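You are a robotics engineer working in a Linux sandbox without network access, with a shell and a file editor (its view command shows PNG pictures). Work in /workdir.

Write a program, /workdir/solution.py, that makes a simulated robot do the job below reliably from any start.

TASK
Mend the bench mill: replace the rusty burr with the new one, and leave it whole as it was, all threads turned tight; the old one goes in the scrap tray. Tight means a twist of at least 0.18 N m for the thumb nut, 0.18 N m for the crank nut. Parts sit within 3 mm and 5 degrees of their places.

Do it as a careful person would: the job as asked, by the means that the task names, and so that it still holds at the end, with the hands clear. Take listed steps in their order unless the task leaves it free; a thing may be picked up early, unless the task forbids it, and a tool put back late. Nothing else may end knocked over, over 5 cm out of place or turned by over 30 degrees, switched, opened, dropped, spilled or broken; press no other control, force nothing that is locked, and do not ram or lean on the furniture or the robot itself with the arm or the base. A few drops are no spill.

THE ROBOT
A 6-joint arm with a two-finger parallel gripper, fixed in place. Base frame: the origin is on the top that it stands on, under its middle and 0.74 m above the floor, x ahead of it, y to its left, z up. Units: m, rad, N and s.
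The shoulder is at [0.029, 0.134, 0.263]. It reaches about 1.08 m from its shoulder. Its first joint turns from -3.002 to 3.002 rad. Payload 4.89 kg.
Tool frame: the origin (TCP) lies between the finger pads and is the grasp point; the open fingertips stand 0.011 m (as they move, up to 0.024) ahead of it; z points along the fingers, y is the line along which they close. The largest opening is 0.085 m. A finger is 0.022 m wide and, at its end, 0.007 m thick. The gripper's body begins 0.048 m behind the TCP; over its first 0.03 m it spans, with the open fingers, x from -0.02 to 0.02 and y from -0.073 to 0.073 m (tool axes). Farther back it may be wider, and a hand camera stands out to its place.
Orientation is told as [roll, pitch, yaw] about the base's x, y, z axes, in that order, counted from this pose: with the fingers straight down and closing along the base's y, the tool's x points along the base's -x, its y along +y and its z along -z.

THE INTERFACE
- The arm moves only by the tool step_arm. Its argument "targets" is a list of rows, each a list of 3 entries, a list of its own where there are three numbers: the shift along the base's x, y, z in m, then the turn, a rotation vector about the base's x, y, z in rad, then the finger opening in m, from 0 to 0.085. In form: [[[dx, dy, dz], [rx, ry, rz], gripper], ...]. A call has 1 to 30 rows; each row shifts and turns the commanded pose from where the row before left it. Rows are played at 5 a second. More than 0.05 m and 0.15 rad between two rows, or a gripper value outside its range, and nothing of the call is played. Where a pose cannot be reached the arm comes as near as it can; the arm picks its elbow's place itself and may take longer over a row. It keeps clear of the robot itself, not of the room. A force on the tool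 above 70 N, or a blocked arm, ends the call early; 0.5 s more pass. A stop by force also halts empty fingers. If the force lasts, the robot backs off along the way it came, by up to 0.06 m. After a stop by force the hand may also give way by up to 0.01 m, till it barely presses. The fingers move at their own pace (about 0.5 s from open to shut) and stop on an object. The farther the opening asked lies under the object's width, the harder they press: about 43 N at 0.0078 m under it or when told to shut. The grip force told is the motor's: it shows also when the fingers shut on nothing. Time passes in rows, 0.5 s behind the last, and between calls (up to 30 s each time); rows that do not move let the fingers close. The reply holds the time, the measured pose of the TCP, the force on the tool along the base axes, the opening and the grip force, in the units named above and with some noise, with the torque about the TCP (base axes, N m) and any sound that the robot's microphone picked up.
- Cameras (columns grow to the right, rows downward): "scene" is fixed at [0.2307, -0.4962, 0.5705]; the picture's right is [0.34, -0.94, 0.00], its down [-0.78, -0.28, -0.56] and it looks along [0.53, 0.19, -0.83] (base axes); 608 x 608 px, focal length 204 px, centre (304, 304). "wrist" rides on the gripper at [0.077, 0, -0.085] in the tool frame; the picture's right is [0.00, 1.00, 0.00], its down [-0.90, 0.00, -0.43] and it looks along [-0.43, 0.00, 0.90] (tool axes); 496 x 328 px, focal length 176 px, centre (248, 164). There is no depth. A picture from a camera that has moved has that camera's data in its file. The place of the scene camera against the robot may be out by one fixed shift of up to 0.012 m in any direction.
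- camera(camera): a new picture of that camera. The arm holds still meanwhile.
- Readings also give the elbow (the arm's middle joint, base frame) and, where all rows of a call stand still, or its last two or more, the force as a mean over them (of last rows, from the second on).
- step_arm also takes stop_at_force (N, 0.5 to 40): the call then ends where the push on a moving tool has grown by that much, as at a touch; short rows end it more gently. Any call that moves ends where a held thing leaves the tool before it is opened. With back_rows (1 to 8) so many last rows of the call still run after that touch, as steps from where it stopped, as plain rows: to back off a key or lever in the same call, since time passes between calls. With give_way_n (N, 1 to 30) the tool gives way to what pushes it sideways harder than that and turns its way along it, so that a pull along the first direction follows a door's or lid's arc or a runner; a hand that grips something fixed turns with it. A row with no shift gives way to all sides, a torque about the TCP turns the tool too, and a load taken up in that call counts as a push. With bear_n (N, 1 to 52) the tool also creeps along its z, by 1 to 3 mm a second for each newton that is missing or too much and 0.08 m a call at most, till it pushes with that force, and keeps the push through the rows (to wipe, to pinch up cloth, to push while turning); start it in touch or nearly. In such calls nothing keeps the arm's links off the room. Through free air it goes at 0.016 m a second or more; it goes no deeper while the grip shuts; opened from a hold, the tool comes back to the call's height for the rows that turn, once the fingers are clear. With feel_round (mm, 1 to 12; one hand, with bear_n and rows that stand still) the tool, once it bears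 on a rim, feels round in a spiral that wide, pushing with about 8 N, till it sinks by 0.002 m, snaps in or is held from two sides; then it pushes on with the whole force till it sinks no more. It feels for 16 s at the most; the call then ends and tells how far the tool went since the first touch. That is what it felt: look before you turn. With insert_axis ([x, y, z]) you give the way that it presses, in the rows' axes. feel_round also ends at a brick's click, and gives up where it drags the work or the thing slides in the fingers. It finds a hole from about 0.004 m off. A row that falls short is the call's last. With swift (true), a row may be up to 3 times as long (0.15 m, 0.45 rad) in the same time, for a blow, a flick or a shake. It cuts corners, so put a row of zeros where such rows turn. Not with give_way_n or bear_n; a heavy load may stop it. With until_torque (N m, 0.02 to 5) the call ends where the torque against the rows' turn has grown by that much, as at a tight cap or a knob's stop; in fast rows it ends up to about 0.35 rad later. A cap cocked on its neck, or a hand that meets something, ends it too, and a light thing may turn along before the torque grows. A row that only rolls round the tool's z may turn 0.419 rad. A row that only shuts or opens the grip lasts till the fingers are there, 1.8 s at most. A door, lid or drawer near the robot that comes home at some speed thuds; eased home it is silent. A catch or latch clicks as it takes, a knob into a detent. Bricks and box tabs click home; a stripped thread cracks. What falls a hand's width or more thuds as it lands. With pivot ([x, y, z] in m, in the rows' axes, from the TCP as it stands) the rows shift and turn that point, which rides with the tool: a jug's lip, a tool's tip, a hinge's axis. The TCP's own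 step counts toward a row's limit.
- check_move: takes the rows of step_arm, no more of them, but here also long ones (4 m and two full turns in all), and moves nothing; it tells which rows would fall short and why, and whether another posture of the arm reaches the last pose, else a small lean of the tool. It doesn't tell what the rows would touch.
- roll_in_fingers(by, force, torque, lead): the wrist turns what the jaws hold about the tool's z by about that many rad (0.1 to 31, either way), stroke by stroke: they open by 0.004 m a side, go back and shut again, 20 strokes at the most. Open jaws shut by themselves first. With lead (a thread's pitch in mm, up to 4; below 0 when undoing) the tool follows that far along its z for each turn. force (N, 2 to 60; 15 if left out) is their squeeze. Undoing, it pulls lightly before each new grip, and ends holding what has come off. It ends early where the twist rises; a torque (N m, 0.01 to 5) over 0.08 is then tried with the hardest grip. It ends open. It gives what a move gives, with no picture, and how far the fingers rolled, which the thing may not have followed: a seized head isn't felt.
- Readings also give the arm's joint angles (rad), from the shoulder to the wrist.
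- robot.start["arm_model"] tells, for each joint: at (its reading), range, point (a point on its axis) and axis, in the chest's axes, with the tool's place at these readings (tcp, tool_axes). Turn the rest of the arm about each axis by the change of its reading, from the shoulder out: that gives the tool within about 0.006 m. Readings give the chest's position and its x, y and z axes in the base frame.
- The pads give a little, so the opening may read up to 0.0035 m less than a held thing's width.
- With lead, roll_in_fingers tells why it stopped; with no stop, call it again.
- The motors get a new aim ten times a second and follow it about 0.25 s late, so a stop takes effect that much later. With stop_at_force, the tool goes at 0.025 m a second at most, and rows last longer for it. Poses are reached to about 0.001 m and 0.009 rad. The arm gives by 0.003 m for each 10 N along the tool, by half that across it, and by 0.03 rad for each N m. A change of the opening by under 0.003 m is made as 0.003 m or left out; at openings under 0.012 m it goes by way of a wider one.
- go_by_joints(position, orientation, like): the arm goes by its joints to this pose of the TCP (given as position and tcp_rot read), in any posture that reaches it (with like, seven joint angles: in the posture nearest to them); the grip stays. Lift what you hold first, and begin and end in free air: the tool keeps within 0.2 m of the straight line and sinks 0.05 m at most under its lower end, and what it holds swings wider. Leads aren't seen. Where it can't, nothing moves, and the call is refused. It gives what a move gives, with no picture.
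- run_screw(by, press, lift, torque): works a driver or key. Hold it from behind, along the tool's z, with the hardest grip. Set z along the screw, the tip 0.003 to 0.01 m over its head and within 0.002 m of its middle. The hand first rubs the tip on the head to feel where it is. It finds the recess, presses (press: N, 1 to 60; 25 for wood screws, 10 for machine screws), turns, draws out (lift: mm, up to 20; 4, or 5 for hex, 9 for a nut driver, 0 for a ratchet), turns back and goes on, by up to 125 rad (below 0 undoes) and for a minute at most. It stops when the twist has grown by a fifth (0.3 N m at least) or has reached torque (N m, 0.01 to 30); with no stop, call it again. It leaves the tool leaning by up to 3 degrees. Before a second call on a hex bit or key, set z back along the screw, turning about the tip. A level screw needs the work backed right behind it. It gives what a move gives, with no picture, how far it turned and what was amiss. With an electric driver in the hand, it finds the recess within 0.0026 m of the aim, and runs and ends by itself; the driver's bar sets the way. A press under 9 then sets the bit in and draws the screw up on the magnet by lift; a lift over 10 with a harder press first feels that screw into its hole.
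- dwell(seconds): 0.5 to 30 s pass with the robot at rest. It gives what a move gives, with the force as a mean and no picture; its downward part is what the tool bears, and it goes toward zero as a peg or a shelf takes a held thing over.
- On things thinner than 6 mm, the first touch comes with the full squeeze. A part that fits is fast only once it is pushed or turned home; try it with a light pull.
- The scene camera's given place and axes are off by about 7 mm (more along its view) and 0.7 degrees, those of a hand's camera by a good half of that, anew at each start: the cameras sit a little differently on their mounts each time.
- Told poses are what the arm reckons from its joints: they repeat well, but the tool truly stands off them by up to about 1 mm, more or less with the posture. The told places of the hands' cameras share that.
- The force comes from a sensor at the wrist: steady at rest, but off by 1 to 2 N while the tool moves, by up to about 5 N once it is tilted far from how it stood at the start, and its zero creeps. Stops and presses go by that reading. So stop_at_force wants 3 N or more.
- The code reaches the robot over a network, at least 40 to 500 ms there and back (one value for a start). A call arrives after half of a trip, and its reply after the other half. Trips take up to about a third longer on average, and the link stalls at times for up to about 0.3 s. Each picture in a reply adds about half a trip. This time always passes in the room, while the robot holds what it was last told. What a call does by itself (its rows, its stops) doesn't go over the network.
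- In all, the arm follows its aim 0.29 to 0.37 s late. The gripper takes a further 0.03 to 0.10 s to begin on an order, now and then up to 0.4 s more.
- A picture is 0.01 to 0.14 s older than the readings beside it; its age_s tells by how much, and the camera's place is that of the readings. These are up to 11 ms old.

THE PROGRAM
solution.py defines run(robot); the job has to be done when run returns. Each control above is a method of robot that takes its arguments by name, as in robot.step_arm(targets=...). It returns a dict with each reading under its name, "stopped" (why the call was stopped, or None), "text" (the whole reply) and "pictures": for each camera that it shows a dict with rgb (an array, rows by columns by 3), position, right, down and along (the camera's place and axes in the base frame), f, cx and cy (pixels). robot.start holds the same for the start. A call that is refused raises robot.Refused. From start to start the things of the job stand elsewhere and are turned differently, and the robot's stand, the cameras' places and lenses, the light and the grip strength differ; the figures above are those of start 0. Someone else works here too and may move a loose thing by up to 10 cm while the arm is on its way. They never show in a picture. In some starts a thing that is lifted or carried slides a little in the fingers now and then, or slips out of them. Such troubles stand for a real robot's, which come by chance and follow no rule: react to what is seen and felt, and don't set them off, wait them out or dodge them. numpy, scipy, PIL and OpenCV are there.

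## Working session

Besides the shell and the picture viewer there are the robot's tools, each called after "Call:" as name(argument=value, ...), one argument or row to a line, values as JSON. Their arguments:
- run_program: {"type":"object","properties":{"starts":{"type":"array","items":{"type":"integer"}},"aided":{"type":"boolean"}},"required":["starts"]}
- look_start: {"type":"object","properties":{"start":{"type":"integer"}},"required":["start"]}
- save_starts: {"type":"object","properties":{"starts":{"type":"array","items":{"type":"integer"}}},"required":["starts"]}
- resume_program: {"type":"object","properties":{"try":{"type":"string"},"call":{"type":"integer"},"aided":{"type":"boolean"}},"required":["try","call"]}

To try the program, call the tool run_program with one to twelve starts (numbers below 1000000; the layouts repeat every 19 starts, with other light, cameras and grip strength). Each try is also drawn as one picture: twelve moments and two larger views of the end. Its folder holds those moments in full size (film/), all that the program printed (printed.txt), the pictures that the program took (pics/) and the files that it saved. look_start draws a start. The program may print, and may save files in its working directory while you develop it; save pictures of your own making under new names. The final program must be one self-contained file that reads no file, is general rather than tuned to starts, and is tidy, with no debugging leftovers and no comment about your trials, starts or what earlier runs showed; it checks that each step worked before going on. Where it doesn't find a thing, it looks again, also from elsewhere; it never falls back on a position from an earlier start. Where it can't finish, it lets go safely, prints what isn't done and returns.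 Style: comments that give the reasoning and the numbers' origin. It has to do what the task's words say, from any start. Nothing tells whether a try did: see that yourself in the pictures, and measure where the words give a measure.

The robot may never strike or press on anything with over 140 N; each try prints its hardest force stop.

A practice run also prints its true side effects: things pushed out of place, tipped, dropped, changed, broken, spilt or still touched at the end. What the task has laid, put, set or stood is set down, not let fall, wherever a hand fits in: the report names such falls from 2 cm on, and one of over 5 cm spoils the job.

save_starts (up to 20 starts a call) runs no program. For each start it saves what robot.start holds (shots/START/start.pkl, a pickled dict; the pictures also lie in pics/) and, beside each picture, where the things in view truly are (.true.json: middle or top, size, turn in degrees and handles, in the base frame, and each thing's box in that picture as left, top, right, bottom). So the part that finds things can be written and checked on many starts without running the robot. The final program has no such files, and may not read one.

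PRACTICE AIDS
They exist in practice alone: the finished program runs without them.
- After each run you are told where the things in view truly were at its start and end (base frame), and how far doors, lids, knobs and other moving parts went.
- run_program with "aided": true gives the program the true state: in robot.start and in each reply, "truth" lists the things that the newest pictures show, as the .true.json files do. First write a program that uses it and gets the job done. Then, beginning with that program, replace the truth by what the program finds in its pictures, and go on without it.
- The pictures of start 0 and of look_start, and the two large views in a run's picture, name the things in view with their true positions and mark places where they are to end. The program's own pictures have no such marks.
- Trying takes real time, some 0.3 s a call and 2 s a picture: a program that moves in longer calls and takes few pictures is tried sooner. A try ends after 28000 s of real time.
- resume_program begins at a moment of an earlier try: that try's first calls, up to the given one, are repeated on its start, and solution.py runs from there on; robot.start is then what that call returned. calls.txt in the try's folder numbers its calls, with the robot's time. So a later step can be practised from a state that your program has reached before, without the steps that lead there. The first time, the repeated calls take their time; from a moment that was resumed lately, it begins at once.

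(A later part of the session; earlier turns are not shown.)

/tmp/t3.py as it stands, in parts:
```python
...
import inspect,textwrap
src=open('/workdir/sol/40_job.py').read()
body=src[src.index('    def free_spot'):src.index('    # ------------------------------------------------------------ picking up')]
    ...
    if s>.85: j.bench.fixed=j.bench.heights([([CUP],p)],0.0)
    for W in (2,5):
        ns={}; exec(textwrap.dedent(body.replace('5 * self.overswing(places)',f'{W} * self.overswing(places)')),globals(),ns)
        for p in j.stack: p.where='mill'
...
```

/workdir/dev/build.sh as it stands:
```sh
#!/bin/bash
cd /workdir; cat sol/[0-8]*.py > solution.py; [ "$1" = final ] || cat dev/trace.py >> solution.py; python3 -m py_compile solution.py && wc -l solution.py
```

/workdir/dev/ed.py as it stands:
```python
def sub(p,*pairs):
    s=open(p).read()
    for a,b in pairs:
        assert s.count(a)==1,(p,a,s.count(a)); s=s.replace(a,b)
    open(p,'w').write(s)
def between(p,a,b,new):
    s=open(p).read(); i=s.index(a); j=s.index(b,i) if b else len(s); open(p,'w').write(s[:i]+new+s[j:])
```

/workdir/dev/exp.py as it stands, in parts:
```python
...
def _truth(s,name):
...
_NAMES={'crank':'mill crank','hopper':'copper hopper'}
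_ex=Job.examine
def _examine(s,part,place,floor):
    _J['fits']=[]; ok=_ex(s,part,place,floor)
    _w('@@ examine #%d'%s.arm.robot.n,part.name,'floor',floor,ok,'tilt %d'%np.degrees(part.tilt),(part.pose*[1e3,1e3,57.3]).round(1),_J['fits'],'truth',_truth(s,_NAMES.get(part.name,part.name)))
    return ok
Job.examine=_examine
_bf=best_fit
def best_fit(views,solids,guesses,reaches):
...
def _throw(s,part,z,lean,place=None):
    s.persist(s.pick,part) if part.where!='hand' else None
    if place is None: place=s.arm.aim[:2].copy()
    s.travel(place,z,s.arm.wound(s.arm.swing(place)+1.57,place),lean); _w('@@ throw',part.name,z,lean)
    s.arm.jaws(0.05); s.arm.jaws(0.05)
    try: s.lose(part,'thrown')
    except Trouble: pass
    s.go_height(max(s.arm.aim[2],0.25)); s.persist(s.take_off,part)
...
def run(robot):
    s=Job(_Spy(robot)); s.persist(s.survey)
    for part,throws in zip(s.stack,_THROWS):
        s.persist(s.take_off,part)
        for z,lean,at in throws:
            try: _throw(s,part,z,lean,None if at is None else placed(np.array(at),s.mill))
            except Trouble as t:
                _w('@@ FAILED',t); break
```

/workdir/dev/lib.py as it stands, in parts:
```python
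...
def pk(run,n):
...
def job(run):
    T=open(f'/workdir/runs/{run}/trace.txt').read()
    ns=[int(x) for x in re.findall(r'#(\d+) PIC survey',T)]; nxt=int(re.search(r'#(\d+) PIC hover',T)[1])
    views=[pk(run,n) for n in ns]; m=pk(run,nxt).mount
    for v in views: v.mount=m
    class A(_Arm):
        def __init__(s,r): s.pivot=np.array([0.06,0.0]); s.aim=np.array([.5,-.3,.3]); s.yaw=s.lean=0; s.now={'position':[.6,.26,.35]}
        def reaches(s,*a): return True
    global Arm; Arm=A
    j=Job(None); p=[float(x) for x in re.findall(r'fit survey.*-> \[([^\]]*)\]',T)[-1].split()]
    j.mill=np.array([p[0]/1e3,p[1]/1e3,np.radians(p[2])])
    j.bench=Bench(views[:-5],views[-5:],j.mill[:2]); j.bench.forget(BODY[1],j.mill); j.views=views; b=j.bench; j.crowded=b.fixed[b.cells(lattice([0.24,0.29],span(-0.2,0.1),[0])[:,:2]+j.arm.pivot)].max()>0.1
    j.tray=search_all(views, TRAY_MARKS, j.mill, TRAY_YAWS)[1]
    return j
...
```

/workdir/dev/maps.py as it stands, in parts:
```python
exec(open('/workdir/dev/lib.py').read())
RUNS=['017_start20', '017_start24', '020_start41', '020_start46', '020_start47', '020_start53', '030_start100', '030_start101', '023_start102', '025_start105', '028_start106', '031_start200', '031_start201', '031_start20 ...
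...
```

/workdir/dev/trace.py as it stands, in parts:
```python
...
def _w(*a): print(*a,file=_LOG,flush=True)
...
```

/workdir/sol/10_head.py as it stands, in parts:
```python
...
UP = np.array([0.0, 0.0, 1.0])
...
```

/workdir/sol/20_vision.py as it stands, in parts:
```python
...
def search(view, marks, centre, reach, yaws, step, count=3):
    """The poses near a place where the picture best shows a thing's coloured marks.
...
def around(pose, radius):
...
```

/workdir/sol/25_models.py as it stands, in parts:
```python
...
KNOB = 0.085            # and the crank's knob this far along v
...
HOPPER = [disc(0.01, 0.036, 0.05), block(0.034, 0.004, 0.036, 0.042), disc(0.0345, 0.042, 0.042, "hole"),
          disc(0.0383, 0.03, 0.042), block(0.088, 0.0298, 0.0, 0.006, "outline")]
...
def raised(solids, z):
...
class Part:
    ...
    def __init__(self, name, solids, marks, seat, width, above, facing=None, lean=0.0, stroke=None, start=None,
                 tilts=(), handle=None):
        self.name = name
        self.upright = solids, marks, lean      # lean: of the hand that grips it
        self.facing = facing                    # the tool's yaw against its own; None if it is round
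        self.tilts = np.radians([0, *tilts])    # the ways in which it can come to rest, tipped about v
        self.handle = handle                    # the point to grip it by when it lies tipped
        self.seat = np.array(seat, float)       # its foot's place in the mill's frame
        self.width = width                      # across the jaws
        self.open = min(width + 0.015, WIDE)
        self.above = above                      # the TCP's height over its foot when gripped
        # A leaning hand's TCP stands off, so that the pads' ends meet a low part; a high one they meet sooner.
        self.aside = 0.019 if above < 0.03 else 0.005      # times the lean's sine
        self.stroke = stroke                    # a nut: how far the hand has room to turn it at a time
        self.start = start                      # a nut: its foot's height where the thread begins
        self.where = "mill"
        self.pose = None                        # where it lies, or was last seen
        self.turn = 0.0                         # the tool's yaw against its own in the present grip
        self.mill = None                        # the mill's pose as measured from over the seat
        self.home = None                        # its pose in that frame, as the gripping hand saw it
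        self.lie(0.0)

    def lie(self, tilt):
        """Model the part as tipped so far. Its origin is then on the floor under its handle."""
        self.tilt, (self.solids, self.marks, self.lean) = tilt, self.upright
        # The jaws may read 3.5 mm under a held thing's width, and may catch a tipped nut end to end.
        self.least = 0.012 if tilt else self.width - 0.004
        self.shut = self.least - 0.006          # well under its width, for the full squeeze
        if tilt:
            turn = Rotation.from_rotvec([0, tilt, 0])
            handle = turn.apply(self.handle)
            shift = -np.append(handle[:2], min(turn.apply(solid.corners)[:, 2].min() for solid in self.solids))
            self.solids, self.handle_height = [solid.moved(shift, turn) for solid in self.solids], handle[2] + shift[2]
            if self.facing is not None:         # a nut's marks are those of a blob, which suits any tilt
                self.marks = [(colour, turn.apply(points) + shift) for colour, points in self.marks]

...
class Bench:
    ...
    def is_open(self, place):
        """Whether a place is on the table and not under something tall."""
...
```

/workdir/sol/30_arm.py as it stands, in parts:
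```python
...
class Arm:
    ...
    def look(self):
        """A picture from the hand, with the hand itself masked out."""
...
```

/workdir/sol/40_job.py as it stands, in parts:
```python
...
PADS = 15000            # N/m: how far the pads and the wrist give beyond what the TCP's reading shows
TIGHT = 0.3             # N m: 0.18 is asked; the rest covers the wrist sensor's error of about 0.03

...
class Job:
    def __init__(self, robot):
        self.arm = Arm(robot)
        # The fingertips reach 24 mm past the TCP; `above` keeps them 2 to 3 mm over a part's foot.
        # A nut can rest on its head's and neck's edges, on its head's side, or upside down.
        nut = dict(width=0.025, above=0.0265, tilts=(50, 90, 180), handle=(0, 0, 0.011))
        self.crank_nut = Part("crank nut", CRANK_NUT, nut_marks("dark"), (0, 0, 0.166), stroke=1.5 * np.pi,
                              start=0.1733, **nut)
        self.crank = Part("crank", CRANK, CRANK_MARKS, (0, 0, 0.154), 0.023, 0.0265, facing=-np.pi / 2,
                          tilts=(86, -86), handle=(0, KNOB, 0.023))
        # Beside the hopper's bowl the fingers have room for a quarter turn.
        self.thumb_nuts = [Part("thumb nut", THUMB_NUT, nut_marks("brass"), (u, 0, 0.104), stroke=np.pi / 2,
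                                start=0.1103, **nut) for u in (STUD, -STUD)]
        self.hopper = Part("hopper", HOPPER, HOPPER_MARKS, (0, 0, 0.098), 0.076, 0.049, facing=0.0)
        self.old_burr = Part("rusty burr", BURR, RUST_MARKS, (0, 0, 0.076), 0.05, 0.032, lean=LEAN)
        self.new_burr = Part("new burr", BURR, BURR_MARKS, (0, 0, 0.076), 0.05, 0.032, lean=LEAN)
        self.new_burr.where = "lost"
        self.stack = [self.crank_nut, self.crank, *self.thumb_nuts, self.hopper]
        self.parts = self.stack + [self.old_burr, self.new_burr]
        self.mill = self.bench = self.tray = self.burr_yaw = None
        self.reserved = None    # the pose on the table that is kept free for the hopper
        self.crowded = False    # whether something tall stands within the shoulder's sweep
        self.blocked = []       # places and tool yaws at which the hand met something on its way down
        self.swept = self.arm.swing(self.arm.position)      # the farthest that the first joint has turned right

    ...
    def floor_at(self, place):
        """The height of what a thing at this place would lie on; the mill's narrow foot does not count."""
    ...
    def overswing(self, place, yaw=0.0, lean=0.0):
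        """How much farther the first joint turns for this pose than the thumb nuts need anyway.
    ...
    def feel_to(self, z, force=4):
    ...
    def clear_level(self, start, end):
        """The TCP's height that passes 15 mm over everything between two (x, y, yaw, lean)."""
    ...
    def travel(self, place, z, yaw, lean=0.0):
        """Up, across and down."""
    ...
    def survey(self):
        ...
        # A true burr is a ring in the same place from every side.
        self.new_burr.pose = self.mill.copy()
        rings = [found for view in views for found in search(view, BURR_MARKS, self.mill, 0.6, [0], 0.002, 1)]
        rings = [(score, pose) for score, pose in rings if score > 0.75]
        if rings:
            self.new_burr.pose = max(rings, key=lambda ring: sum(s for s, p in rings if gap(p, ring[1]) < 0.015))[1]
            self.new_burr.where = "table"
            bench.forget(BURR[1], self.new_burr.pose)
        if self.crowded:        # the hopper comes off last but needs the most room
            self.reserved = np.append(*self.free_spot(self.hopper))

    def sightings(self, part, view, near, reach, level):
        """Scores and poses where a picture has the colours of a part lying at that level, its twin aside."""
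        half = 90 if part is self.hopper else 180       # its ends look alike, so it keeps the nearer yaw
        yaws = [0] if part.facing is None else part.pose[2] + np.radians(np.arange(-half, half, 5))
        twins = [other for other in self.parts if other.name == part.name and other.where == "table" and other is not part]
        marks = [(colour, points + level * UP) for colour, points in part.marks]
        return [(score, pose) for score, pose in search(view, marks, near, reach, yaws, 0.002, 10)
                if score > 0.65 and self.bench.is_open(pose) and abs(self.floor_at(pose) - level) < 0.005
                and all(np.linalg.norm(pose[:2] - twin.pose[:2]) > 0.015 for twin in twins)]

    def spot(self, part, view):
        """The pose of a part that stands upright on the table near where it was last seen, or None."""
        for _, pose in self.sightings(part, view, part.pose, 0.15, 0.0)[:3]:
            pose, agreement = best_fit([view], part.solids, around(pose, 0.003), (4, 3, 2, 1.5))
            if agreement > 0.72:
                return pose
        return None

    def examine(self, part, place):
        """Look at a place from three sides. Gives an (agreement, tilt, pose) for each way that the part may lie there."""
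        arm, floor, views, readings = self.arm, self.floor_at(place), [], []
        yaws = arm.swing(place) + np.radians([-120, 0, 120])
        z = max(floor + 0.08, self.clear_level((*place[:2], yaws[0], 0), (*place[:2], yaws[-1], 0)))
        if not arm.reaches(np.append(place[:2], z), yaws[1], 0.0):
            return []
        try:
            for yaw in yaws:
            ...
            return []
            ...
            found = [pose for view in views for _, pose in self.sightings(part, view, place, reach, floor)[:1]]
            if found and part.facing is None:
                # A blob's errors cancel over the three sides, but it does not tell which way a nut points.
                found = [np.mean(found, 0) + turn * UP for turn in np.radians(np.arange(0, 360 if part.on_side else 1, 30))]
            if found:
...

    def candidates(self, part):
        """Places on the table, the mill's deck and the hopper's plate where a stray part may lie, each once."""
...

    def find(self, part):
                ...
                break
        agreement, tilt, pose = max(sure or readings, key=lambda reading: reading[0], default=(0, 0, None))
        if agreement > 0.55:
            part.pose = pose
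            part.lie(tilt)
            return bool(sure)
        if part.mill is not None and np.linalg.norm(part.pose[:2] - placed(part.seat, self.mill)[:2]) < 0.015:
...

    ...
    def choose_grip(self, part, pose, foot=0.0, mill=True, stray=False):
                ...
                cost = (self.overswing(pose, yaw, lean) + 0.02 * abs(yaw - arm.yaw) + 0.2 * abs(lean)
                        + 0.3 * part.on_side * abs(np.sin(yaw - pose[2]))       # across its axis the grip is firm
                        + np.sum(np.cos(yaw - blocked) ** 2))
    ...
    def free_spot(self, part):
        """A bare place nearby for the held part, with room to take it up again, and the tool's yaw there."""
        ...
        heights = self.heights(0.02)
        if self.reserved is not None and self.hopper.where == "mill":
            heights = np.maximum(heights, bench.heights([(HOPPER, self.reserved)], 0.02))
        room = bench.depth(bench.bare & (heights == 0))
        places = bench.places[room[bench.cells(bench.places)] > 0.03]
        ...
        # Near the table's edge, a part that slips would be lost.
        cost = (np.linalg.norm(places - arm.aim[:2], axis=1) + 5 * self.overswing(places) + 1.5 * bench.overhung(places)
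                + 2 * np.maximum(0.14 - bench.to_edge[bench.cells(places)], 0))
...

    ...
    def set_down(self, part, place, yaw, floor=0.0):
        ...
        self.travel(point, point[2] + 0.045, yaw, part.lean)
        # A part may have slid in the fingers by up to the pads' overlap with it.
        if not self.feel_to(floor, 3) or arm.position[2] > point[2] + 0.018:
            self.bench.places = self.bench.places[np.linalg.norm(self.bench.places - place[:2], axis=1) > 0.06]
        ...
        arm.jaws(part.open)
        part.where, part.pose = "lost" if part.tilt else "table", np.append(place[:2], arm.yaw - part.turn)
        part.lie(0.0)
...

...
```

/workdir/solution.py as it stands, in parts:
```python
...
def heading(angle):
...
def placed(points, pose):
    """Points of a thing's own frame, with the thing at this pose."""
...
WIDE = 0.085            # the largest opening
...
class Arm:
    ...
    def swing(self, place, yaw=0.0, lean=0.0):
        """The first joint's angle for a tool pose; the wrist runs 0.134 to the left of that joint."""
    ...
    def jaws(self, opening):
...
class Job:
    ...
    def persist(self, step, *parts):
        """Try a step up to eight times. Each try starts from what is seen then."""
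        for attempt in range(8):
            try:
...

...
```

```bash
cd /workdir && python3 - <<'E'
exec(open('dev/ed.py').read())
sub('sol/40_job.py',
("""        if self.reserved is not None and self.hopper.where == "mill":
            heights = np.maximum(heights, bench.heights([(HOPPER, self.reserved)], 0.02))
""",""),
("5 * self.overswing(places) +","3 * self.overswing(places) +"),
("        self.reserved = None    # the pose on the table that is kept free for the hopper\n",""),
("""        if self.crowded:        # the hopper comes off last but needs the most room
            self.reserved = np.append(*self.free_spot(self.hopper))
""",""))
E
sed -i "s/'5 \* self.overswing(places)'/'3 * self.overswing(places)'/; s/for W in (2,5)/for W in (3,)/" /tmp/t3.py; python3 /tmp/t3.py; grep -n "#42[0-7]\|^#35[0-9]" runs/032_start203/calls.txt | head -3; sed -n 356,362p runs/032_start203/calls.txt | cut -c1-400
```

```text
020_start46 8 3 [ 426. -367.   46.] [546, -227]/0.00 [646, -447]/0.00 [606, -207]/0.00 [566, -447]/0.00 [786, -447]/0.00
020_start53 15 3 [ 321. -345.   22.] [341, -485]/0.00 [241, -245]/0.00 [481, -405]/0.00 [421, -465]/0.00 [621, -485]/0.00
023_start102 7 3 [ 437. -410.    5.] [597, -510]/0.00 [657, -530]/0.00 [697, -250]/0.00 [457, -550]/0.07 [777, -210]/0.00
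025_start105 10 3 [ 427. -365.  335.] [647, -505]/0.00 [547, -285]/0.00 [567, -505]/0.03 [727, -265]/0.00 [827, -345]/0.00
031_start200 10 3 [ 427. -364.  335.] [607, -263]/0.00 [627, -503]/0.01 [687, -243]/0.00 [747, -263]/0.00 [827, -343]/0.00
031_start205 15 3 [ 322. -345.   23.] [402, -465]/0.00 [242, -245]/0.00 [482, -425]/0.00 [342, -505]/0.03 [622, -485]/0.00
031_start207 17 3 [ 410. -400.  327.] [570, -500]/0.00 [650, -500]/0.00 [710, -260]/0.00 [770, -280]/0.00 [830, -400]/0.00
031_start209 0 3 [ 434. -452.  355.] [494, -292]/0.00 [434, -332]/0.00 [634, -492]/0.00 [314, -332]/0.02 [774, -272]/0.00
032_start8 8 3 [ 426. -367.   45.] [546, -227]/0.00 [366, -247]/0.00 [606, -207]/0.00 [666, -467]/0.00 [786, -447]/0.00
356 692.0 s step_arm
357 692.1 s check_move
358 692.2 s check_move
359 692.3 s check_move
360 692.4 s check_move
361 692.5 s check_move
362 692.6 s check_move
```

```bash
cd /workdir && python3 - <<'E'
exec(open('dev/ed.py').read())
sub('sol/40_job.py',
("z = max(floor + 0.08, self","z = max(floor + part.above + 0.055, self"),
("""            if found and part.facing is None:
                # A blob's errors cancel over the three sides, but it does not tell which way a nut points.
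                found =""","""            # The errors of its colours' place cancel over the three sides, even if it leans on something.
            if not tilt and len(found) == 3 and np.ptp(found, axis=0)[:2].max() < 0.03:
                readings.append((FAINT, tilt, np.append(np.mean(found, 0)[:2], np.median(found, 0)[2])))
            if found and part.facing is None:       # a blob does not tell which way a nut points
                found ="""),
("        if agreement > 0.55:\n            part.pose = pose\n            part.lie","        if agreement >= FAINT:\n            part.pose = pose\n            part.lie"),
("TIGHT = 0.3 ","FAINT = 0.55            # a model's share of agreeing edges that is worth a try; true fits give 0.75 or more\nTIGHT = 0.3 "))
E
python3 - <<'E'
s=open('/workdir/dev/exp.py').read()
a=s.index('def _examine'); b=s.index('Job.examine=')
s=s[:a]+'''def _examine(s,part,place):
    r=_ex(s,part,place)
    _w('@@ examine #%d'%s.arm.robot.n,part.name,[(round(a,2),int(np.degrees(t)),(p*[1e3,1e3,57.3]).round().tolist()) for a,t,p in r],'truth',_truth(s,_NAMES.get(part.name,part.name)))
    return r
'''+s[b:]
open('/workdir/dev/exp.py','w').write(s)
E
dev/build.sh; grep -n "^42[0-9] " runs/032_start203/calls.txt | tail -4
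```

```text
1498 solution.py
426:426 698.2 s check_move
427:427 700.9 s step_arm
428:428 702.1 s step_arm
429:429 704.8 s step_arm
```

```bash
cd /workdir && python3 - <<'E'
s=open('/workdir/dev/exp.py').read()
s=s.replace("None if at is None else placed(np.array(at),s.mill))","None if at is None else at(s) if callable(at) else placed(np.array(at),s.mill))")
s=s.replace("s.arm.jaws(0.05); s.arm.jaws(0.05)","s.arm.jaws(min(part.open+0.02,WIDE)); s.arm.jaws(min(part.open+0.02,WIDE))")
s+='''
def _by(where,d,turn=0):
    def f(s):
        p=(s.new_burr.pose if where=='burr' else s.mill if where=='mill' else s.tray)[:2]
        if where=='burr' and s.new_burr.where=='table':
            pass
        return p+d*heading(s.arm.swing(p)+1.57+turn)
    return f
'''
open('/workdir/dev/exp.py','w').write(s)
E
dev/build.sh && sed -i 's/for attempt in range(8):/for attempt in range(4):/' solution.py && cat dev/exp.py >> solution.py && cat >> solution.py <<'E'
_THROWS=[[(0.13,0.3,(0.0,-0.085))],[(0.10,0.0,_by('burr',0.04,-1.57)),(0.10,0.0,_by('burr',0.04,1.57))],[(0.15,0.3,(0.118,0.0))],[(0.15,0.0,(0.06,-0.075))],[(0.11,0.0,_by('burr',-0.07)),(0.11,0.0,_by('tray',-0.1)),(0.16,0.0,_by('mill',-0.13))]]
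E
python3 -m py_compile solution.py
```

```text
1498 solution.py
```

Call:
run_program(
  starts=[201,204],
  aided=true,
)

```text
start 201: the program ran to its end; ended at 1896 s after 820 calls; force stops 0; side effects: none; picture: runs/033_start201/film.png
truly, at the start (base frame, m): bench mill middle [0.468, -0.348, 0.089], turned 13.0 degrees; grinding cone middle [0.468, -0.348, 0.086], turned 13.0 degrees; burr middle [0.268, -0.341, 0.011], turned 102.0 degrees; copper hopper middle [0.468, -0.348, 0.123], turned 13.0 degrees; mill crank middle [0.459, -0.307, 0.173], turned 103.0 degrees; thumb nut middle [0.398, -0.365, 0.112], turned 13.0 degrees; thumb nut middle [0.538, -0.331, 0.112], turned 13.0 degrees; crank nut middle [0.468, -0.348, 0.174], turned 13.0 degrees; rusty burr middle [0.468, -0.348, 0.087], turned 13.0 degrees; burr scrap top [0.702, -0.38, 0.004], turned 0.0 degrees; scrap tray middle [0.702, -0.38, 0.013], turned 0.0 degrees; leaflet middle [0.645, -0.07, 0.133], turned -1.0 degrees; white grounds cup middle [0.587, -0.595, 0.019], turned -14.0 degrees
truly, at the end (base frame, m): bench mill middle [0.468, -0.348, 0.089], turned 14.0 degrees; grinding cone middle [0.468, -0.347, 0.086], turned 14.0 degrees; burr middle [0.27, -0.341, 0.011], turned 102.0 degrees; copper hopper middle [0.311, -0.451, 0.061], turned 20.0 degrees; mill crank middle [0.252, -0.302, 0.019], turned -167.0 degrees; thumb nut middle [0.556, -0.482, 0.011], turned 35.0 degrees; thumb nut middle [0.41, -0.588, 0.008], turned 177.0 degrees; crank nut middle [0.447, -0.508, 0.008], turned -177.0 degrees; rusty burr middle [0.468, -0.347, 0.087], turned 14.0 degrees; burr scrap top [0.705, -0.38, 0.004], turned 0.0 degrees; white grounds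 cup middle [0.589, -0.598, 0.019], turned -17.0 degrees; scrap tray middle [0.705, -0.38, 0.013], turned 0.0 degrees
Trouble: the hopper is nowhere to be seen.
Trouble: the hopper is nowhere to be seen.
Trouble: the hopper is nowhere to be seen.
Trouble: the hopper is nowhere to be seen.

start 204: the program ran to its end; ended at 1808 s after 701 calls; force stops 0; side effects: none; picture: runs/033_start204/film.png
truly, at the start (base frame, m): bench mill middle [0.505, -0.275, 0.089], turned -4.0 degrees; burr middle [0.418, -0.522, 0.011], turned -90.0 degrees; copper hopper middle [0.505, -0.275, 0.123], turned -4.0 degrees; mill crank middle [0.508, -0.233, 0.173], turned 86.0 degrees; thumb nut middle [0.433, -0.271, 0.112], turned -4.0 degrees; thumb nut middle [0.577, -0.28, 0.112], turned -4.0 degrees; crank nut middle [0.505, -0.275, 0.174], turned -4.0 degrees; rusty burr middle [0.505, -0.275, 0.087], turned -4.0 degrees; burr scrap top [0.752, -0.33, 0.004], turned 0.0 degrees
truly, at the end (base frame, m): bench mill middle [0.505, -0.275, 0.089], turned -4.0 degrees; grinding cone middle [0.505, -0.275, 0.086], turned -4.0 degrees; burr middle [0.418, -0.522, 0.011], turned -91.0 degrees; copper hopper middle [0.265, -0.496, 0.025], turned -64.0 degrees; mill crank middle [0.399, -0.487, 0.019], turned -160.0 degrees; thumb nut middle [0.623, -0.452, 0.012], turned 71.0 degrees; crank nut middle [0.546, -0.435, 0.008], turned 109.0 degrees; rusty burr middle [0.505, -0.275, 0.087], turned -4.0 degrees; burr scrap top [0.756, -0.327, 0.004], turned -1.0 degrees; white grounds cup middle [0.635, -0.548, 0.019], turned -15.0 degrees
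Trouble: the arm did not get to where it was sent.
```

```bash
cd /workdir && for r in 033_start201 033_start204; do echo "--- $r"; grep "@@\|!!" runs/$r/trace.txt | cut -c1-260; done
```

```text
--- 033_start201
@@ throw crank nut 0.13 0.3
!! TROUBLE the crank nut thrown
@@ examine #73 crank nut [] truth [([0.435, -0.466, 0.011], -129.0, 52)]
@@ examine #81 crank nut [(0.55, 0, [435.0, -469.0, 0.0]), (0.51, 0, [434.0, -468.0, 0.0]), (0.95, 50, [434.0, -469.0, 264.0]), (0.6, 90, [434.0, -468.0, 88.0]), (0.55, 180, [434.0, -472.0, 0.0])] truth [([0.435, -0.466, 0.011], -129.0, 52)]
@@ examine #102 crank nut [(0.17, 0, [417.0, -381.0, 0.0]), (0.25, 50, [409.0, -383.0, 117.0]), (0.27, 90, [414.0, -389.0, 284.0]), (0.18, 180, [419.0, -380.0, -0.0])] truth [([0.45, -0.507, 0.011], 171.0, 52)]
@@ examine #110 crank nut [(0.55, 0, [449.0, -507.0, 0.0]), (0.44, 0, [448.0, -507.0, 0.0]), (0.96, 50, [447.0, -508.0, 205.0]), (0.56, 90, [447.0, -508.0, 266.0]), (0.51, 180, [444.0, -509.0, 0.0])] truth [([0.45, -0.507, 0.011], 171.0, 52)]
@@ examine #129 crank nut [(0.55, 0, [446.0, -509.0, 0.0]), (0.97, 0, [447.0, -508.0, 0.0]), (0.55, 50, [447.0, -508.0, -5.0]), (0.59, 90, [446.0, -508.0, 1.0]), (0.62, 180, [447.0, -509.0, -0.0])] truth [([0.447, -0.508, 0.008], -177.0, 0)]
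@@ throw crank 0.1 0.0
!! TROUBLE the crank thrown
@@ examine #161 crank [(0.55, 0, [316.0, -372.0, 102.0]), (0.94, 0, [313.0, -373.0, 102.0]), (0.35, 86, [231.0, -383.0, 110.0]), (0.4, -86, [222.0, -401.0, 94.0])] truth [([0.271, -0.381, 0.019], -168.0, 0)]
@@ throw crank 0.1 0.0
!! TROUBLE the crank thrown
@@ examine #189 crank [(0.55, 0, [296.0, -294.0, 97.0]), (0.97, 0, [293.0, -294.0, 102.0]), (0.29, 86, [207.0, -306.0, 110.0]), (0.32, -86, [203.0, -322.0, 94.0])] truth [([0.252, -0.302, 0.019], -167.0, 0)]
@@ throw thumb nut 0.15 0.3
!! TROUBLE the thumb nut thrown
@@ examine #285 thumb nut [(0.55, 0, [630.0, -311.0, 0.0]), (0.54, 0, [629.0, -310.0, -0.0]), (0.67, 50, [630.0, -310.0, 150.0]), (0.76, 90, [629.0, -309.0, 134.0]), (0.57, 180, [630.0, -310.0, 0.0])] truth [([0.398, -0.365, 0.112], 14.0, 0), ([0.631, -0.311, 
@@ examine #311 thumb nut [(0.55, 0, [308.0, -147.0, 0.0]), (0.54, 0, [308.0, -147.0, 0.0]), (0.69, 50, [308.0, -148.0, 261.0]), (0.82, 90, [308.0, -149.0, 243.0]), (0.58, 180, [309.0, -146.0, -0.0])] truth [([0.398, -0.365, 0.112], 14.0, 0), ([0.309, -0.146, 
@@ examine #399 thumb nut [(0.55, 0, [407.0, -589.0, 0.0]), (0.58, 0, [409.0, -588.0, 0.0]), (0.66, 50, [409.0, -589.0, -3.0]), (0.87, 90, [409.0, -589.0, 19.0]), (0.54, 180, [409.0, -588.0, 0.0])] truth [([0.398, -0.365, 0.112], 14.0, 0), ([0.407, -0.589, 0.0
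@@ examine #418 thumb nut [(0.55, 0, [409.0, -587.0, 0.0]), (1.0, 0, [410.0, -588.0, 0.0]), (0.54, 50, [410.0, -589.0, 293.0]), (0.53, 90, [410.0, -588.0, 339.0]), (0.66, 180, [410.0, -588.0, 0.0])] truth [([0.398, -0.365, 0.112], 14.0, 0), ([0.41, -0.588, 0.0
@@ throw thumb nut 0.15 0.0
!! TROUBLE the thumb nut thrown
@@ examine #508 thumb nut [(0.55, 0, [576.0, -554.0, 0.0]), (0.94, 0, [576.0, -553.0, 0.0]), (0.83, 50, [575.0, -554.0, 38.0]), (0.66, 90, [578.0, -559.0, 77.0]), (0.91, 180, [576.0, -553.0, 0.0])] truth [([0.576, -0.553, 0.008], 67.0, 0), ([0.41, -0.588, 0.00
@@ throw hopper 0.11 0.0
!! TROUBLE the hopper thrown
@@ examine #562 hopper [(0.55, 0, [206.0, -399.0, -24.0]), (1.0, 0, [207.0, -402.0, -25.0])] truth [([0.208, -0.402, 0.025], -24.0, 0)]
@@ throw hopper 0.11 0.0
!! TROUBLE the hopper thrown
@@ examine #586 hopper [(0.55, 0, [632.0, -476.0, 226.0]), (0.27, 0, [631.0, -471.0, 224.0])] truth [([0.63, -0.478, 0.042], -136.0, 12)]
@@ examine #594 hopper [(0.55, 0, [630.0, -482.0, 221.0]), (0.39, 0, [631.0, -479.0, 220.0])] truth [([0.63, -0.478, 0.042], -136.0, 12)]
@@ examine #604 hopper [(0.55, 0, [627.0, -472.0, 221.0]), (0.29, 0, [628.0, -477.0, 223.0])] truth [([0.63, -0.478, 0.042], -136.0, 12)]
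@@ throw hopper 0.16 0.0
!! TROUBLE the hopper thrown
@@ examine #642 hopper [(0.21, 0, [309.0, -464.0, 386.0])] truth [([0.316, -0.451, 0.062], 19.0, 27)]
@@ examine #652 hopper [(0.21, 0, [296.0, -458.0, 382.0])] truth [([0.315, -0.45, 0.062], 19.0, 27)]
@@ examine #664 hopper [(0.19, 0, [306.0, -454.0, 374.0])] truth [([0.315, -0.45, 0.062], 19.0, 27)]
@@ examine #673 hopper [(0.22, 0, [339.0, -437.0, 383.0])] truth [([0.315, -0.45, 0.062], 19.0, 27)]
!! TROUBLE the hopper is nowhere to be seen
@@ examine #686 hopper [(0.24, 0, [307.0, -463.0, 370.0])] truth [([0.315, -0.45, 0.062], 19.0, 27)]
@@ examine #702 hopper [(0.32, 0, [331.0, -443.0, 381.0])] truth [([0.315, -0.45, 0.062], 19.0, 27)]
@@ examine #710 hopper [(0.23, 0, [320.0, -460.0, 371.0])] truth [([0.315, -0.45, 0.062], 19.0, 27)]
!! TROUBLE the hopper is nowhere to be seen
@@ examine #723 hopper [(0.23, 0, [308.0, -463.0, 370.0])] truth [([0.315, -0.45, 0.062], 19.0, 27)]
@@ examine #737 hopper [(0.16, 0, [316.0, -422.0, 406.0])] truth [([0.315, -0.45, 0.062], 19.0, 27)]
@@ examine #746 hopper [(0.3, 0, [331.0, -443.0, 380.0])] truth [([0.315, -0.45, 0.062], 19.0, 27)]
@@ examine #754 hopper [(0.26, 0, [331.0, -443.0, 380.0])] truth [([0.315, -0.45, 0.062], 19.0, 27)]
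!! TROUBLE the hopper is nowhere to be seen
@@ examine #767 hopper [(0.22, 0, [295.0, -454.0, 383.0])] truth [([0.312, -0.451, 0.061], 20.0, 26)]
@@ examine #781 hopper [(0.19, 0, [306.0, -455.0, 376.0])] truth [([0.311, -0.451, 0.061], 20.0, 26)]
@@ examine #790 hopper [(0.22, 0, [336.0, -438.0, 382.0])] truth [([0.311, -0.451, 0.061], 20.0, 26)]
!! TROUBLE the hopper is nowhere to be seen
!! TROUBLE eight tries at a step failed
@@ FAILED eight tries at a step failed
--- 033_start204
@@ throw crank nut 0.13 0.3
!! TROUBLE the crank nut thrown
@@ examine #77 crank nut [(0.55, 0, [508.0, -366.0, 0.0]), (0.61, 0, [510.0, -365.0, 0.0]), (0.61, 50, [511.0, -364.0, 254.0]), (0.99, 90, [510.0, -365.0, 18.0]), (0.53, 180, [509.0, -366.0, 0.0])] truth [([0.507, -0.366, 0.012], 108.0, 90)]
@@ examine #98 crank nut [] truth [([0.542, -0.435, 0.012], 86.0, 90)]
@@ examine #106 crank nut [(0.19, 0, [441.0, -286.0, -0.0]), (0.26, 50, [444.0, -287.0, 120.0]), (0.3, 90, [445.0, -288.0, 274.0]), (0.23, 180, [441.0, -286.0, 0.0])] truth [([0.542, -0.435, 0.012], 86.0, 90)]
@@ examine #114 crank nut [(0.55, 0, [418.0, -523.0, 0.0]), (0.33, 0, [420.0, -520.0, -0.0]), (0.39, 50, [415.0, -521.0, 132.0]), (0.49, 90, [421.0, -521.0, 185.0]), (0.29, 180, [418.0, -523.0, -0.0])] truth [([0.542, -0.435, 0.012], 86.0, 90)]
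@@ examine #124 crank nut [(0.55, 0, [544.0, -435.0, 0.0]), (0.63, 0, [546.0, -435.0, -0.0]), (0.65, 50, [546.0, -435.0, 9.0]), (0.92, 90, [545.0, -435.0, -4.0]), (0.49, 180, [546.0, -435.0, -0.0])] truth [([0.542, -0.435, 0.012], 86.0, 90)]
@@ examine #142 crank nut [(0.55, 0, [545.0, -435.0, 0.0]), (0.99, 0, [546.0, -435.0, 0.0]), (0.56, 50, [542.0, -436.0, 10.0]), (0.57, 90, [546.0, -435.0, 244.0]), (0.71, 180, [546.0, -435.0, -0.0])] truth [([0.546, -0.435, 0.008], 109.0, 0)]
@@ throw crank 0.1 0.0
!! TROUBLE the crank thrown
@@ examine #177 crank [(0.55, 0, [463.0, -551.0, 127.0]), (0.42, 0, [472.0, -564.0, 111.0]), (0.26, 86, [395.0, -598.0, 139.0]), (0.91, -86, [396.0, -607.0, 109.0])] truth [([0.435, -0.589, 0.012], -161.0, 86)]
@@ examine #198 crank [(0.55, 0, [346.0, -551.0, 44.0]), (0.4, 0, [340.0, -551.0, 42.0]), (0.25, 86, [271.0, -491.0, 72.0]), (0.86, -86, [264.0, -495.0, 38.0])] truth [([0.294, -0.525, 0.012], 128.0, 86)]
@@ examine #217 crank [(0.55, 0, [320.0, -566.0, 38.0]), (0.96, 0, [315.0, -561.0, 39.0]), (0.32, 86, [255.0, -477.0, 49.0]), (0.3, -86, [262.0, -501.0, 22.0])] truth [([0.289, -0.528, 0.019], 129.0, 0)]
@@ throw crank 0.1 0.0
!! TROUBLE the crank thrown
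@@ examine #236 crank [(0.55, 0, [449.0, -470.0, 107.0]), (0.89, 0, [439.0, -473.0, 112.0]), (0.37, 86, [357.0, -500.0, 120.0]), (0.37, -86, [356.0, -516.0, 105.0])] truth [([0.4, -0.488, 0.019], -158.0, 0)]
@@ throw thumb nut 0.15 0.3
!! TROUBLE the thumb nut thrown
@@ examine #329 thumb nut [(0.55, 0, [673.0, -265.0, 0.0]), (0.59, 0, [672.0, -263.0, 0.0]), (0.7, 50, [673.0, -262.0, 178.0]), (0.8, 90, [673.0, -262.0, 103.0]), (0.6, 180, [675.0, -265.0, 0.0])] truth [([0.434, -0.271, 0.112], -3.0, 0), ([0.673, -0.264, 0.01
@@ examine #417 thumb nut [(0.55, 0, [345.0, 44.0, 0.0]), (0.53, 0, [345.0, 44.0, 0.0]), (0.64, 50, [345.0, 44.0, 268.0]), (0.92, 90, [345.0, 44.0, 78.0]), (0.59, 180, [348.0, 44.0, 0.0])] truth [([0.434, -0.271, 0.112], -3.0, 0), ([0.345, 0.042, 0.012], -12.0
!! TROUBLE the arm did not get to where it was sent
@@ examine #439 thumb nut [(0.55, 0, [344.0, 38.0, 0.0]), (0.94, 0, [344.0, 38.0, 0.0]), (0.6, 50, [344.0, 37.0, 244.0]), (0.61, 90, [344.0, 38.0, 117.0]), (0.73, 180, [344.0, 38.0, -0.0])] truth [([0.434, -0.271, 0.112], -3.0, 0), ([0.344, 0.038, 0.008], 56.0
@@ throw thumb nut 0.15 0.0
!! TROUBLE the thumb nut thrown
@@ examine #529 thumb nut [(0.55, 0, [617.0, -464.0, 0.0]), (0.52, 0, [616.0, -465.0, 0.0]), (0.99, 50, [617.0, -466.0, 314.0]), (0.59, 90, [616.0, -466.0, 331.0]), (0.57, 180, [619.0, -469.0, 0.0])] truth [([0.615, -0.464, 0.011], 100.0, 52), ([0.344, 0.038, 
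@@ examine #549 thumb nut [(0.55, 0, [626.0, -455.0, 0.0]), (0.52, 0, [627.0, -456.0, -0.0]), (0.95, 50, [625.0, -456.0, 193.0]), (0.64, 90, [626.0, -456.0, 338.0]), (0.72, 180, [621.0, -457.0, 0.0])] truth [([0.628, -0.455, 0.011], -21.0, 52), ([0.344, 0.038,
@@ examine #568 thumb nut [(0.55, 0, [626.0, -456.0, 0.0]), (0.97, 0, [626.0, -455.0, 0.0]), (0.55, 50, [628.0, -458.0, 135.0]), (0.54, 90, [626.0, -455.0, 177.0]), (0.66, 180, [626.0, -455.0, 0.0])] truth [([0.626, -0.455, 0.008], -10.0, 0), ([0.344, 0.038, 0
@@ throw hopper 0.11 0.0
!! TROUBLE the hopper thrown
@@ examine #603 hopper [(0.55, 0, [350.0, -547.0, 21.0]), (0.39, 0, [355.0, -551.0, 13.0])] truth [([0.35, -0.548, 0.039], 15.0, 9)]
@@ examine #615 hopper [(0.55, 0, [349.0, -546.0, 21.0]), (0.39, 0, [354.0, -548.0, 15.0])] truth [([0.35, -0.548, 0.039], 15.0, 9)]
@@ examine #624 hopper [(0.55, 0, [350.0, -545.0, 21.0]), (0.34, 0, [352.0, -542.0, 19.0])] truth [([0.35, -0.548, 0.039], 15.0, 9)]
@@ throw hopper 0.11 0.0
!! TROUBLE the hopper thrown
@@ examine #652 hopper [(0.55, 0, [722.0, -460.0, 32.0]), (0.99, 0, [721.0, -460.0, 34.0])] truth [([0.721, -0.46, 0.025], 34.0, 0)]
@@ throw hopper 0.16 0.0
!! TROUBLE the hopper thrown
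@@ examine #671 hopper [(0.55, 0, [432.0, -393.0, -16.0]), (0.98, 0, [431.0, -394.0, -12.0])] truth [([0.431, -0.394, 0.025], -13.0, 0)]
```

```bash
cd /workdir && cp -r sol sol_v3 && python3 - <<'E'
exec(open('dev/ed.py').read())
sub('sol/25_models.py',
("self.upright = solids, marks, lean      # lean: of the hand that grips it",
 "self.upright = solids, marks, lean, above       # the gripping hand's lean, and its TCP's height over the foot"),
("        self.above = above                      # the TCP's height over its foot when gripped\n",""),
('''    def lie(self, tilt):
        """Model the part as tipped so far. Its origin is then on the floor under its handle."""
        self.tilt, (self.solids, self.marks, self.lean) = tilt, self.upright
''','''    def lie(self, tilt, prop=0.0):
        """Model the part as propped up so high, or as tipped so far with its origin on the floor under its handle."""
        self.tilt, self.prop, (self.solids, marks, self.lean, above) = tilt, prop, self.upright
        self.marks, self.above = [(colour, points + prop * UP) for colour, points in marks], above + prop
'''))
between('sol/40_job.py','    def sightings','    def spot(self','''    def sightings(self, part, view, near, reach, level):
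        """Scores and poses where a picture has the colours of a part lying at that level, and no other is known to be."""
        half = 90 if part is self.hopper else 180       # its ends look alike, so it keeps the nearer yaw
        yaws = [0] if part.facing is None else part.pose[2] + np.radians(np.arange(-half, half, 5))
        others = [other for other in self.parts if other.where == "table" and other is not part]
        marks = [(colour, points + level * UP) for colour, points in part.marks]
        return [(score, pose) for score, pose in search(view, marks, near, reach, yaws, 0.002, 10)
                if score > 0.65 and self.bench.is_open(pose) and abs(self.floor_at(pose) - level) < 0.005
                and all(np.linalg.norm(pose[:2] - other.pose[:2]) > 0.015 for other in others)]

''')
between('sol/40_job.py','    def examine','    def candidates','''    def circle_over(self, place, z):
        """Pictures of a place from three sides; none if the hand cannot get there."""
        arm, views = self.arm, []
        yaws = arm.swing(place) + np.radians([-120, 0, 120])
        z = max(z, self.clear_level((*place[:2], yaws[0], 0), (*place[:2], yaws[-1], 0)))
        try:
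            for yaw in yaws if arm.reaches(np.append(place[:2], z), yaws[1], 0.0) else ():
                self.travel(place, z, yaw)
                views.append(arm.look())
        except Trouble:     # other places are still worth a look
            return []
        return views

    def examine(self, part, place):
        """An (agreement, tilt, prop, pose) for each way that the part may lie at a place."""
        floor, readings, propped = self.floor_at(place), [], []
        views = self.circle_over(place, floor + 3 * part.above)
        props = np.arange(0, part.above + 0.01, 0.008)

        def colours(tilt, prop):
            part.lie(tilt, prop)
            reach = 0.03 + KNOB * (part is self.crank)
            return [pose for view in views for _, pose in self.sightings(part, view, place, reach, floor)[:1]]

        for tilt in part.tilts:
            found = colours(tilt, 0.0)
            if found and part.facing is None:
                # A blob's errors cancel over the three sides, but it does not tell which way a nut points.
                found = [np.mean(found, 0) + turn * UP for turn in np.radians(np.arange(0, 360 if part.on_side else 1, 30))]
            if found:
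                guesses = np.vstack([around(pose, 0.002) for pose in found])
                pose, agreement = best_fit(views, raised(part.solids, floor), guesses, (5, 3, 2, 1.5))
                if abs(self.floor_at(pose) - floor) < 0.005:
                    readings.append((agreement, tilt, 0.0, pose))
        # Leaning on something, it fits no model; but at its true height its colours lie in one place from all sides.
        for prop in props:
            found = colours(0.0, prop)
            spread = np.ptp(found, axis=0)[:2].max() if len(found) == 3 else np.inf
            if spread < 0.025:      # of heights that fit alike, the lower gives the safer grip
                propped.append((spread + 0.2 * prop, prop, np.append(np.mean(found, 0)[:2], np.median(found, 0)[2])))
        part.lie(0.0)
        return readings + [(FAINT - doubt, 0.0, prop, pose) for doubt, prop, pose in propped]

''')
sub('sol/40_job.py',
("""        agreement, tilt, pose = max(sure or readings, key=lambda reading: reading[0], default=(0, 0, None))
        if agreement >= FAINT:
            part.pose = pose
            part.lie(tilt)
""","""        agreement, tilt, prop, pose = max(sure or readings, key=lambda reading: reading[0], default=(0, 0, 0, None))
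        if agreement > FAINT - 0.05:
            part.pose = pose
            part.lie(tilt, prop)
"""),
("FAINT = 0.55            # a model's share of agreeing edges that is worth a try; true fits give 0.75 or more",
 "FAINT = 0.6             # about the least share of agreeing edges that is worth a try; true fits give 0.75 or more"),
("+ 0.3 * part.on_side * abs(np.sin(yaw - pose[2]))       # across its axis the grip is firm",
 "+ 0.3 * (part.on_side or part.prop > 0) * abs(np.sin(yaw - pose[2]))    # best gripped across"),
("""        # A part may have slid in the fingers by up to the pads' overlap with it.
        if not self.feel_to(floor, 3) or""","""        # A part that was taken up aslant is pressed level. Any may have slid by up to the pads' overlap with it.
        if not self.feel_to(floor, 12 if part.prop else 3) or"""),
("""part.where, part.pose = "lost" if part.tilt else "table",""","""part.where, part.pose = "lost" if part.tilt or part.prop else "table","""))
s=open('dev/exp.py').read()
s=s.replace("[(round(a,2),int(np.degrees(t)),(p*[1e3,1e3,57.3]).round().tolist()) for a,t,p in r]","[(round(a,3),int(np.degrees(t)),int(h*1e3),(p*[1e3,1e3,57.3]).round().astype(int).tolist()) for a,t,h,p in sorted(r,key=lambda q:-q[0])[:2]]")
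open('dev/exp.py','w').write(s)
E
cat > /tmp/t5.py <<'E'
exec(open('/workdir/dev/lib.py').read())
for run in ['033_start201','033_start204']:
    j=job(run); T=open(f'/workdir/runs/{run}/trace.txt').read()
    pics=[int(x) for x in re.findall(r'#(\d+) PIC examine',T)]
    for m in re.finditer(r'@@ examine #(\d+) ([a-z ]*) \[.* truth (.*)',T):
        n=int(m[1]); name=m[2]; part=next(p for p in j.parts if p.name==name)
        for p in j.stack: p.where='lost' if j.stack.index(p)<=j.stack.index(part) else 'mill'
        vs=[pk(run,k) for k in pics if k<=n][-3:]; place=np.array(vs[0].arm['position']); truth=min(eval(m[3]),key=lambda t:np.hypot(*(np.array(t[0][:2])-place[:2])))
        part.pose=np.array([0,0,np.radians(truth[1])+0.3]); j.circle_over=lambda *a: vs
        r=j.examine(part,place); f=[q for q in r if q[0]<=FAINT and q[0]>FAINT-.05 and q[1]==0]; f.sort(key=lambda q:-q[0])
        best=max(r,key=lambda q:q[0],default=None)
        print(run[-3:],n,name,'best',best and (round(best[0],2),int(np.degrees(best[1]))),'faint',[(round(a,3),int(h*1e3),((p[:2]-truth[0][:2])*1e3).round().astype(int).tolist(),int(p[2]*57.3)) for a,t,h,p in f[:2]],truth[0][2],truth[1:])
E
python3 /tmp/t5.py
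```

```text
201 73 crank nut best None faint [] 0.011 (-129.0, 52)
201 81 crank nut best (0.95, 50) faint [(np.float64(0.598), 0, [1, -2], 0), (np.float64(0.592), 8, [0, -2], 0)] 0.011 (-129.0, 52)
201 102 crank nut best (np.float64(0.58), 0) faint [(np.float64(0.577), 24, [-29, 136], 0), (np.float64(0.572), 32, [-30, 136], 0)] 0.011 (171.0, 52)
201 110 crank nut best (0.96, 50) faint [(np.float64(0.598), 0, [-1, -1], 0), (np.float64(0.592), 8, [-1, -1], 0)] 0.011 (171.0, 52)
201 129 crank nut best (0.97, 0) faint [(np.float64(0.596), 0, [0, 0], 0), (np.float64(0.594), 8, [0, 0], 0)] 0.008 (-177.0, 0)
201 161 crank best (0.94, 0) faint [(np.float64(0.596), 0, [44, 9], -260), (np.float64(0.59), 8, [48, 8], -260)] 0.019 (-168.0, 0)
201 189 crank best (0.97, 0) faint [(np.float64(0.598), 0, [43, 9], -259), (np.float64(0.588), 8, [49, 10], -259)] 0.019 (-167.0, 0)
201 285 thumb nut best (0.78, 90) faint [(np.float64(0.598), 0, [-2, 0], 0), (np.float64(0.594), 8, [-1, 0], 0)] 0.012 (-134.0, 90)
201 311 thumb nut best (0.82, 90) faint [(np.float64(0.598), 0, [-1, -2], 0), (np.float64(0.592), 8, [0, -2], 0)] 0.012 (-29.0, 90)
201 399 thumb nut best (0.85, 90) faint [(np.float64(0.598), 0, [0, 0], 0), (np.float64(0.594), 8, [1, 0], 0)] 0.012 (109.0, 90)
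201 418 thumb nut best (1.0, 0) faint [(np.float64(0.596), 0, [-1, 1], 0), (np.float64(0.588), 8, [-1, 1], 0)] 0.008 (177.0, 0)
201 508 thumb nut best (0.93, 0) faint [(np.float64(0.598), 0, [0, -1], 0), (np.float64(0.596), 8, [0, 0], 0)] 0.008 (67.0, 0)
201 562 hopper best (1.0, 0) faint [(np.float64(0.596), 8, [-3, 1], -21), (np.float64(0.594), 0, [-2, 1], -21)] 0.025 (-24.0, 0)
201 586 hopper best (np.float64(0.59), 0) faint [(np.float64(0.589), 24, [1, 1], -138), (np.float64(0.589), 16, [4, 4], -138)] 0.042 (-136.0, 12)
201 594 hopper best (np.float64(0.59), 0) faint [(np.float64(0.591), 24, [0, 6], -133), (np.float64(0.591), 16, [1, 4], -138)] 0.042 (-136.0, 12)
201 604 hopper best (np.float64(0.59), 0) faint [(np.float64(0.592), 8, [0, 5], -138), (np.float64(0.587), 24, [-2, 1], -138)] 0.042 (-136.0, 12)
201 642 hopper best (np.float64(0.58), 0) faint [(np.float64(0.583), 16, [3, -4], 21), (np.float64(0.576), 0, [7, -5], 21)] 0.062 (19.0, 27)
201 652 hopper best (np.float64(0.58), 0) faint [(np.float64(0.58), 32, [2, 3], 26), (np.float64(0.578), 40, [2, 3], 26)] 0.062 (19.0, 27)
201 664 hopper best (np.float64(0.58), 0) faint [(np.float64(0.582), 32, [2, 3], 16), (np.float64(0.575), 24, [-1, 7], 21)] 0.062 (19.0, 27)
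201 673 hopper best (np.float64(0.58), 0) faint [(np.float64(0.582), 40, [2, -2], 21), (np.float64(0.582), 32, [4, 2], 31)] 0.062 (19.0, 27)
201 686 hopper best (np.float64(0.58), 0) faint [(np.float64(0.582), 32, [0, 1], 21), (np.float64(0.58), 40, [1, 3], 26)] 0.062 (19.0, 27)
201 702 hopper best (np.float64(0.58), 0) faint [(np.float64(0.582), 40, [4, 3], 26), (np.float64(0.578), 32, [5, 3], 31)] 0.062 (19.0, 27)
201 710 hopper best (np.float64(0.58), 0) faint [(np.float64(0.581), 24, [2, 1], 26), (np.float64(0.58), 40, [2, -1], 21)] 0.062 (19.0, 27)
201 723 hopper best (np.float64(0.58), 0) faint [(np.float64(0.582), 32, [0, 0], 21), (np.float64(0.58), 40, [1, 2], 26)] 0.062 (19.0, 27)
201 737 hopper best (np.float64(0.58), 0) faint [(np.float64(0.582), 40, [3, 4], 16), (np.float64(0.582), 32, [3, 3], 16)] 0.062 (19.0, 27)
201 746 hopper best (np.float64(0.58), 0) faint [(np.float64(0.582), 40, [4, 3], 26), (np.float64(0.578), 32, [3, 4], 31)] 0.062 (19.0, 27)
201 754 hopper best (np.float64(0.58), 0) faint [(np.float64(0.584), 32, [3, 1], 26), (np.float64(0.582), 40, [3, -1], 21)] 0.062 (19.0, 27)
201 767 hopper best (np.float64(0.58), 0) faint [(np.float64(0.583), 24, [2, -1], 22), (np.float64(0.581), 16, [2, -3], 17)] 0.061 (20.0, 26)
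201 781 hopper best (np.float64(0.58), 0) faint [(np.float64(0.58), 40, [2, 1], 17), (np.float64(0.572), 32, [-2, 8], 17)] 0.061 (20.0, 26)
201 790 hopper best (np.float64(0.58), 0) faint [(np.float64(0.584), 32, [4, 1], 27), (np.float64(0.582), 40, [3, -1], 27)] 0.061 (20.0, 26)
204 77 crank nut best (0.99, 90) faint [(np.float64(0.596), 8, [1, 0], 0), (np.float64(0.596), 0, [1, -1], 0)] 0.012 (108.0, 90)
204 98 crank nut best None faint [] 0.012 (86.0, 90)
204 106 crank nut best (np.float64(0.59), 0) faint [(np.float64(0.585), 24, [-89, 154], 0), (np.float64(0.58), 32, [-90, 153], 0)] 0.012 (86.0, 90)
204 114 crank nut best (0.48, 90) faint [] 0.012 (86.0, 90)
204 124 crank nut best (0.92, 90) faint [(np.float64(0.594), 8, [2, 1], 0), (np.float64(0.594), 0, [2, 0], 0)] 0.012 (86.0, 90)
204 142 crank nut best (0.99, 0) faint [(np.float64(0.598), 0, [0, 0], 0), (np.float64(0.594), 8, [-1, 0], 0)] 0.008 (109.0, 0)
204 177 crank best (0.91, -86) faint [(np.float64(0.582), 0, [28, 38], -228), (np.float64(0.578), 8, [29, 37], -228)] 0.012 (-161.0, 86)
204 198 crank best (0.86, -86) faint [(np.float64(0.578), 0, [50, -25], 45), (np.float64(0.576), 8, [54, -29], 45)] 0.012 (128.0, 86)
204 217 crank best (0.96, 0) faint [(np.float64(0.592), 0, [30, -39], 36), (np.float64(0.584), 8, [34, -41], 36)] 0.019 (129.0, 0)
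204 236 crank best (0.9, 0) faint [(np.float64(0.586), 0, [50, 16], -250), (np.float64(0.574), 8, [53, 21], -245)] 0.019 (-158.0, 0)
204 329 thumb nut best (0.8, 90) faint [(0.599, 0, [-1, 2], 0), (np.float64(0.598), 0, [1, 0], 0)] 0.012 (13.0, 90)
204 417 thumb nut best (0.92, 90) faint [(np.float64(0.598), 0, [0, 1], 0), (np.float64(0.592), 8, [0, 1], 0)] 0.012 (-12.0, 90)
204 439 thumb nut best (0.94, 0) faint [(np.float64(0.598), 0, [0, 1], 0), (np.float64(0.592), 8, [1, 0], 0)] 0.008 (56.0, 0)
204 529 thumb nut best (0.99, 50) faint [(np.float64(0.596), 0, [1, -1], 0), (np.float64(0.59), 8, [1, -1], 0)] 0.011 (100.0, 52)
204 549 thumb nut best (0.95, 50) faint [(np.float64(0.598), 0, [-2, 0], 0), (np.float64(0.59), 8, [-2, 0], 0)] 0.011 (-21.0, 52)
204 568 thumb nut best (0.97, 0) faint [(np.float64(0.596), 0, [0, -1], 0), (np.float64(0.592), 8, [0, 0], 0)] 0.008 (-10.0, 0)
204 603 hopper best (np.float64(0.59), 0) faint [(np.float64(0.593), 16, [4, 2], 17), (np.float64(0.586), 8, [0, 0], 17)] 0.039 (15.0, 9)
204 615 hopper best (np.float64(0.59), 0) faint [(np.float64(0.594), 8, [1, 3], 22), (np.float64(0.587), 24, [1, 1], 17)] 0.039 (15.0, 9)
204 624 hopper best (np.float64(0.59), 0) faint [(np.float64(0.594), 8, [1, 4], 17), (np.float64(0.593), 16, [3, 2], 12)] 0.039 (15.0, 9)
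204 652 hopper best (0.99, 0) faint [(np.float64(0.592), 0, [1, 1], 31), (np.float64(0.59), 8, [0, 0], 36)] 0.025 (34.0, 0)
204 671 hopper best (0.98, 0) faint [(np.float64(0.596), 0, [-1, 2], -10), (np.float64(0.588), 8, [1, 1], -10)] 0.025 (-13.0, 0)
```

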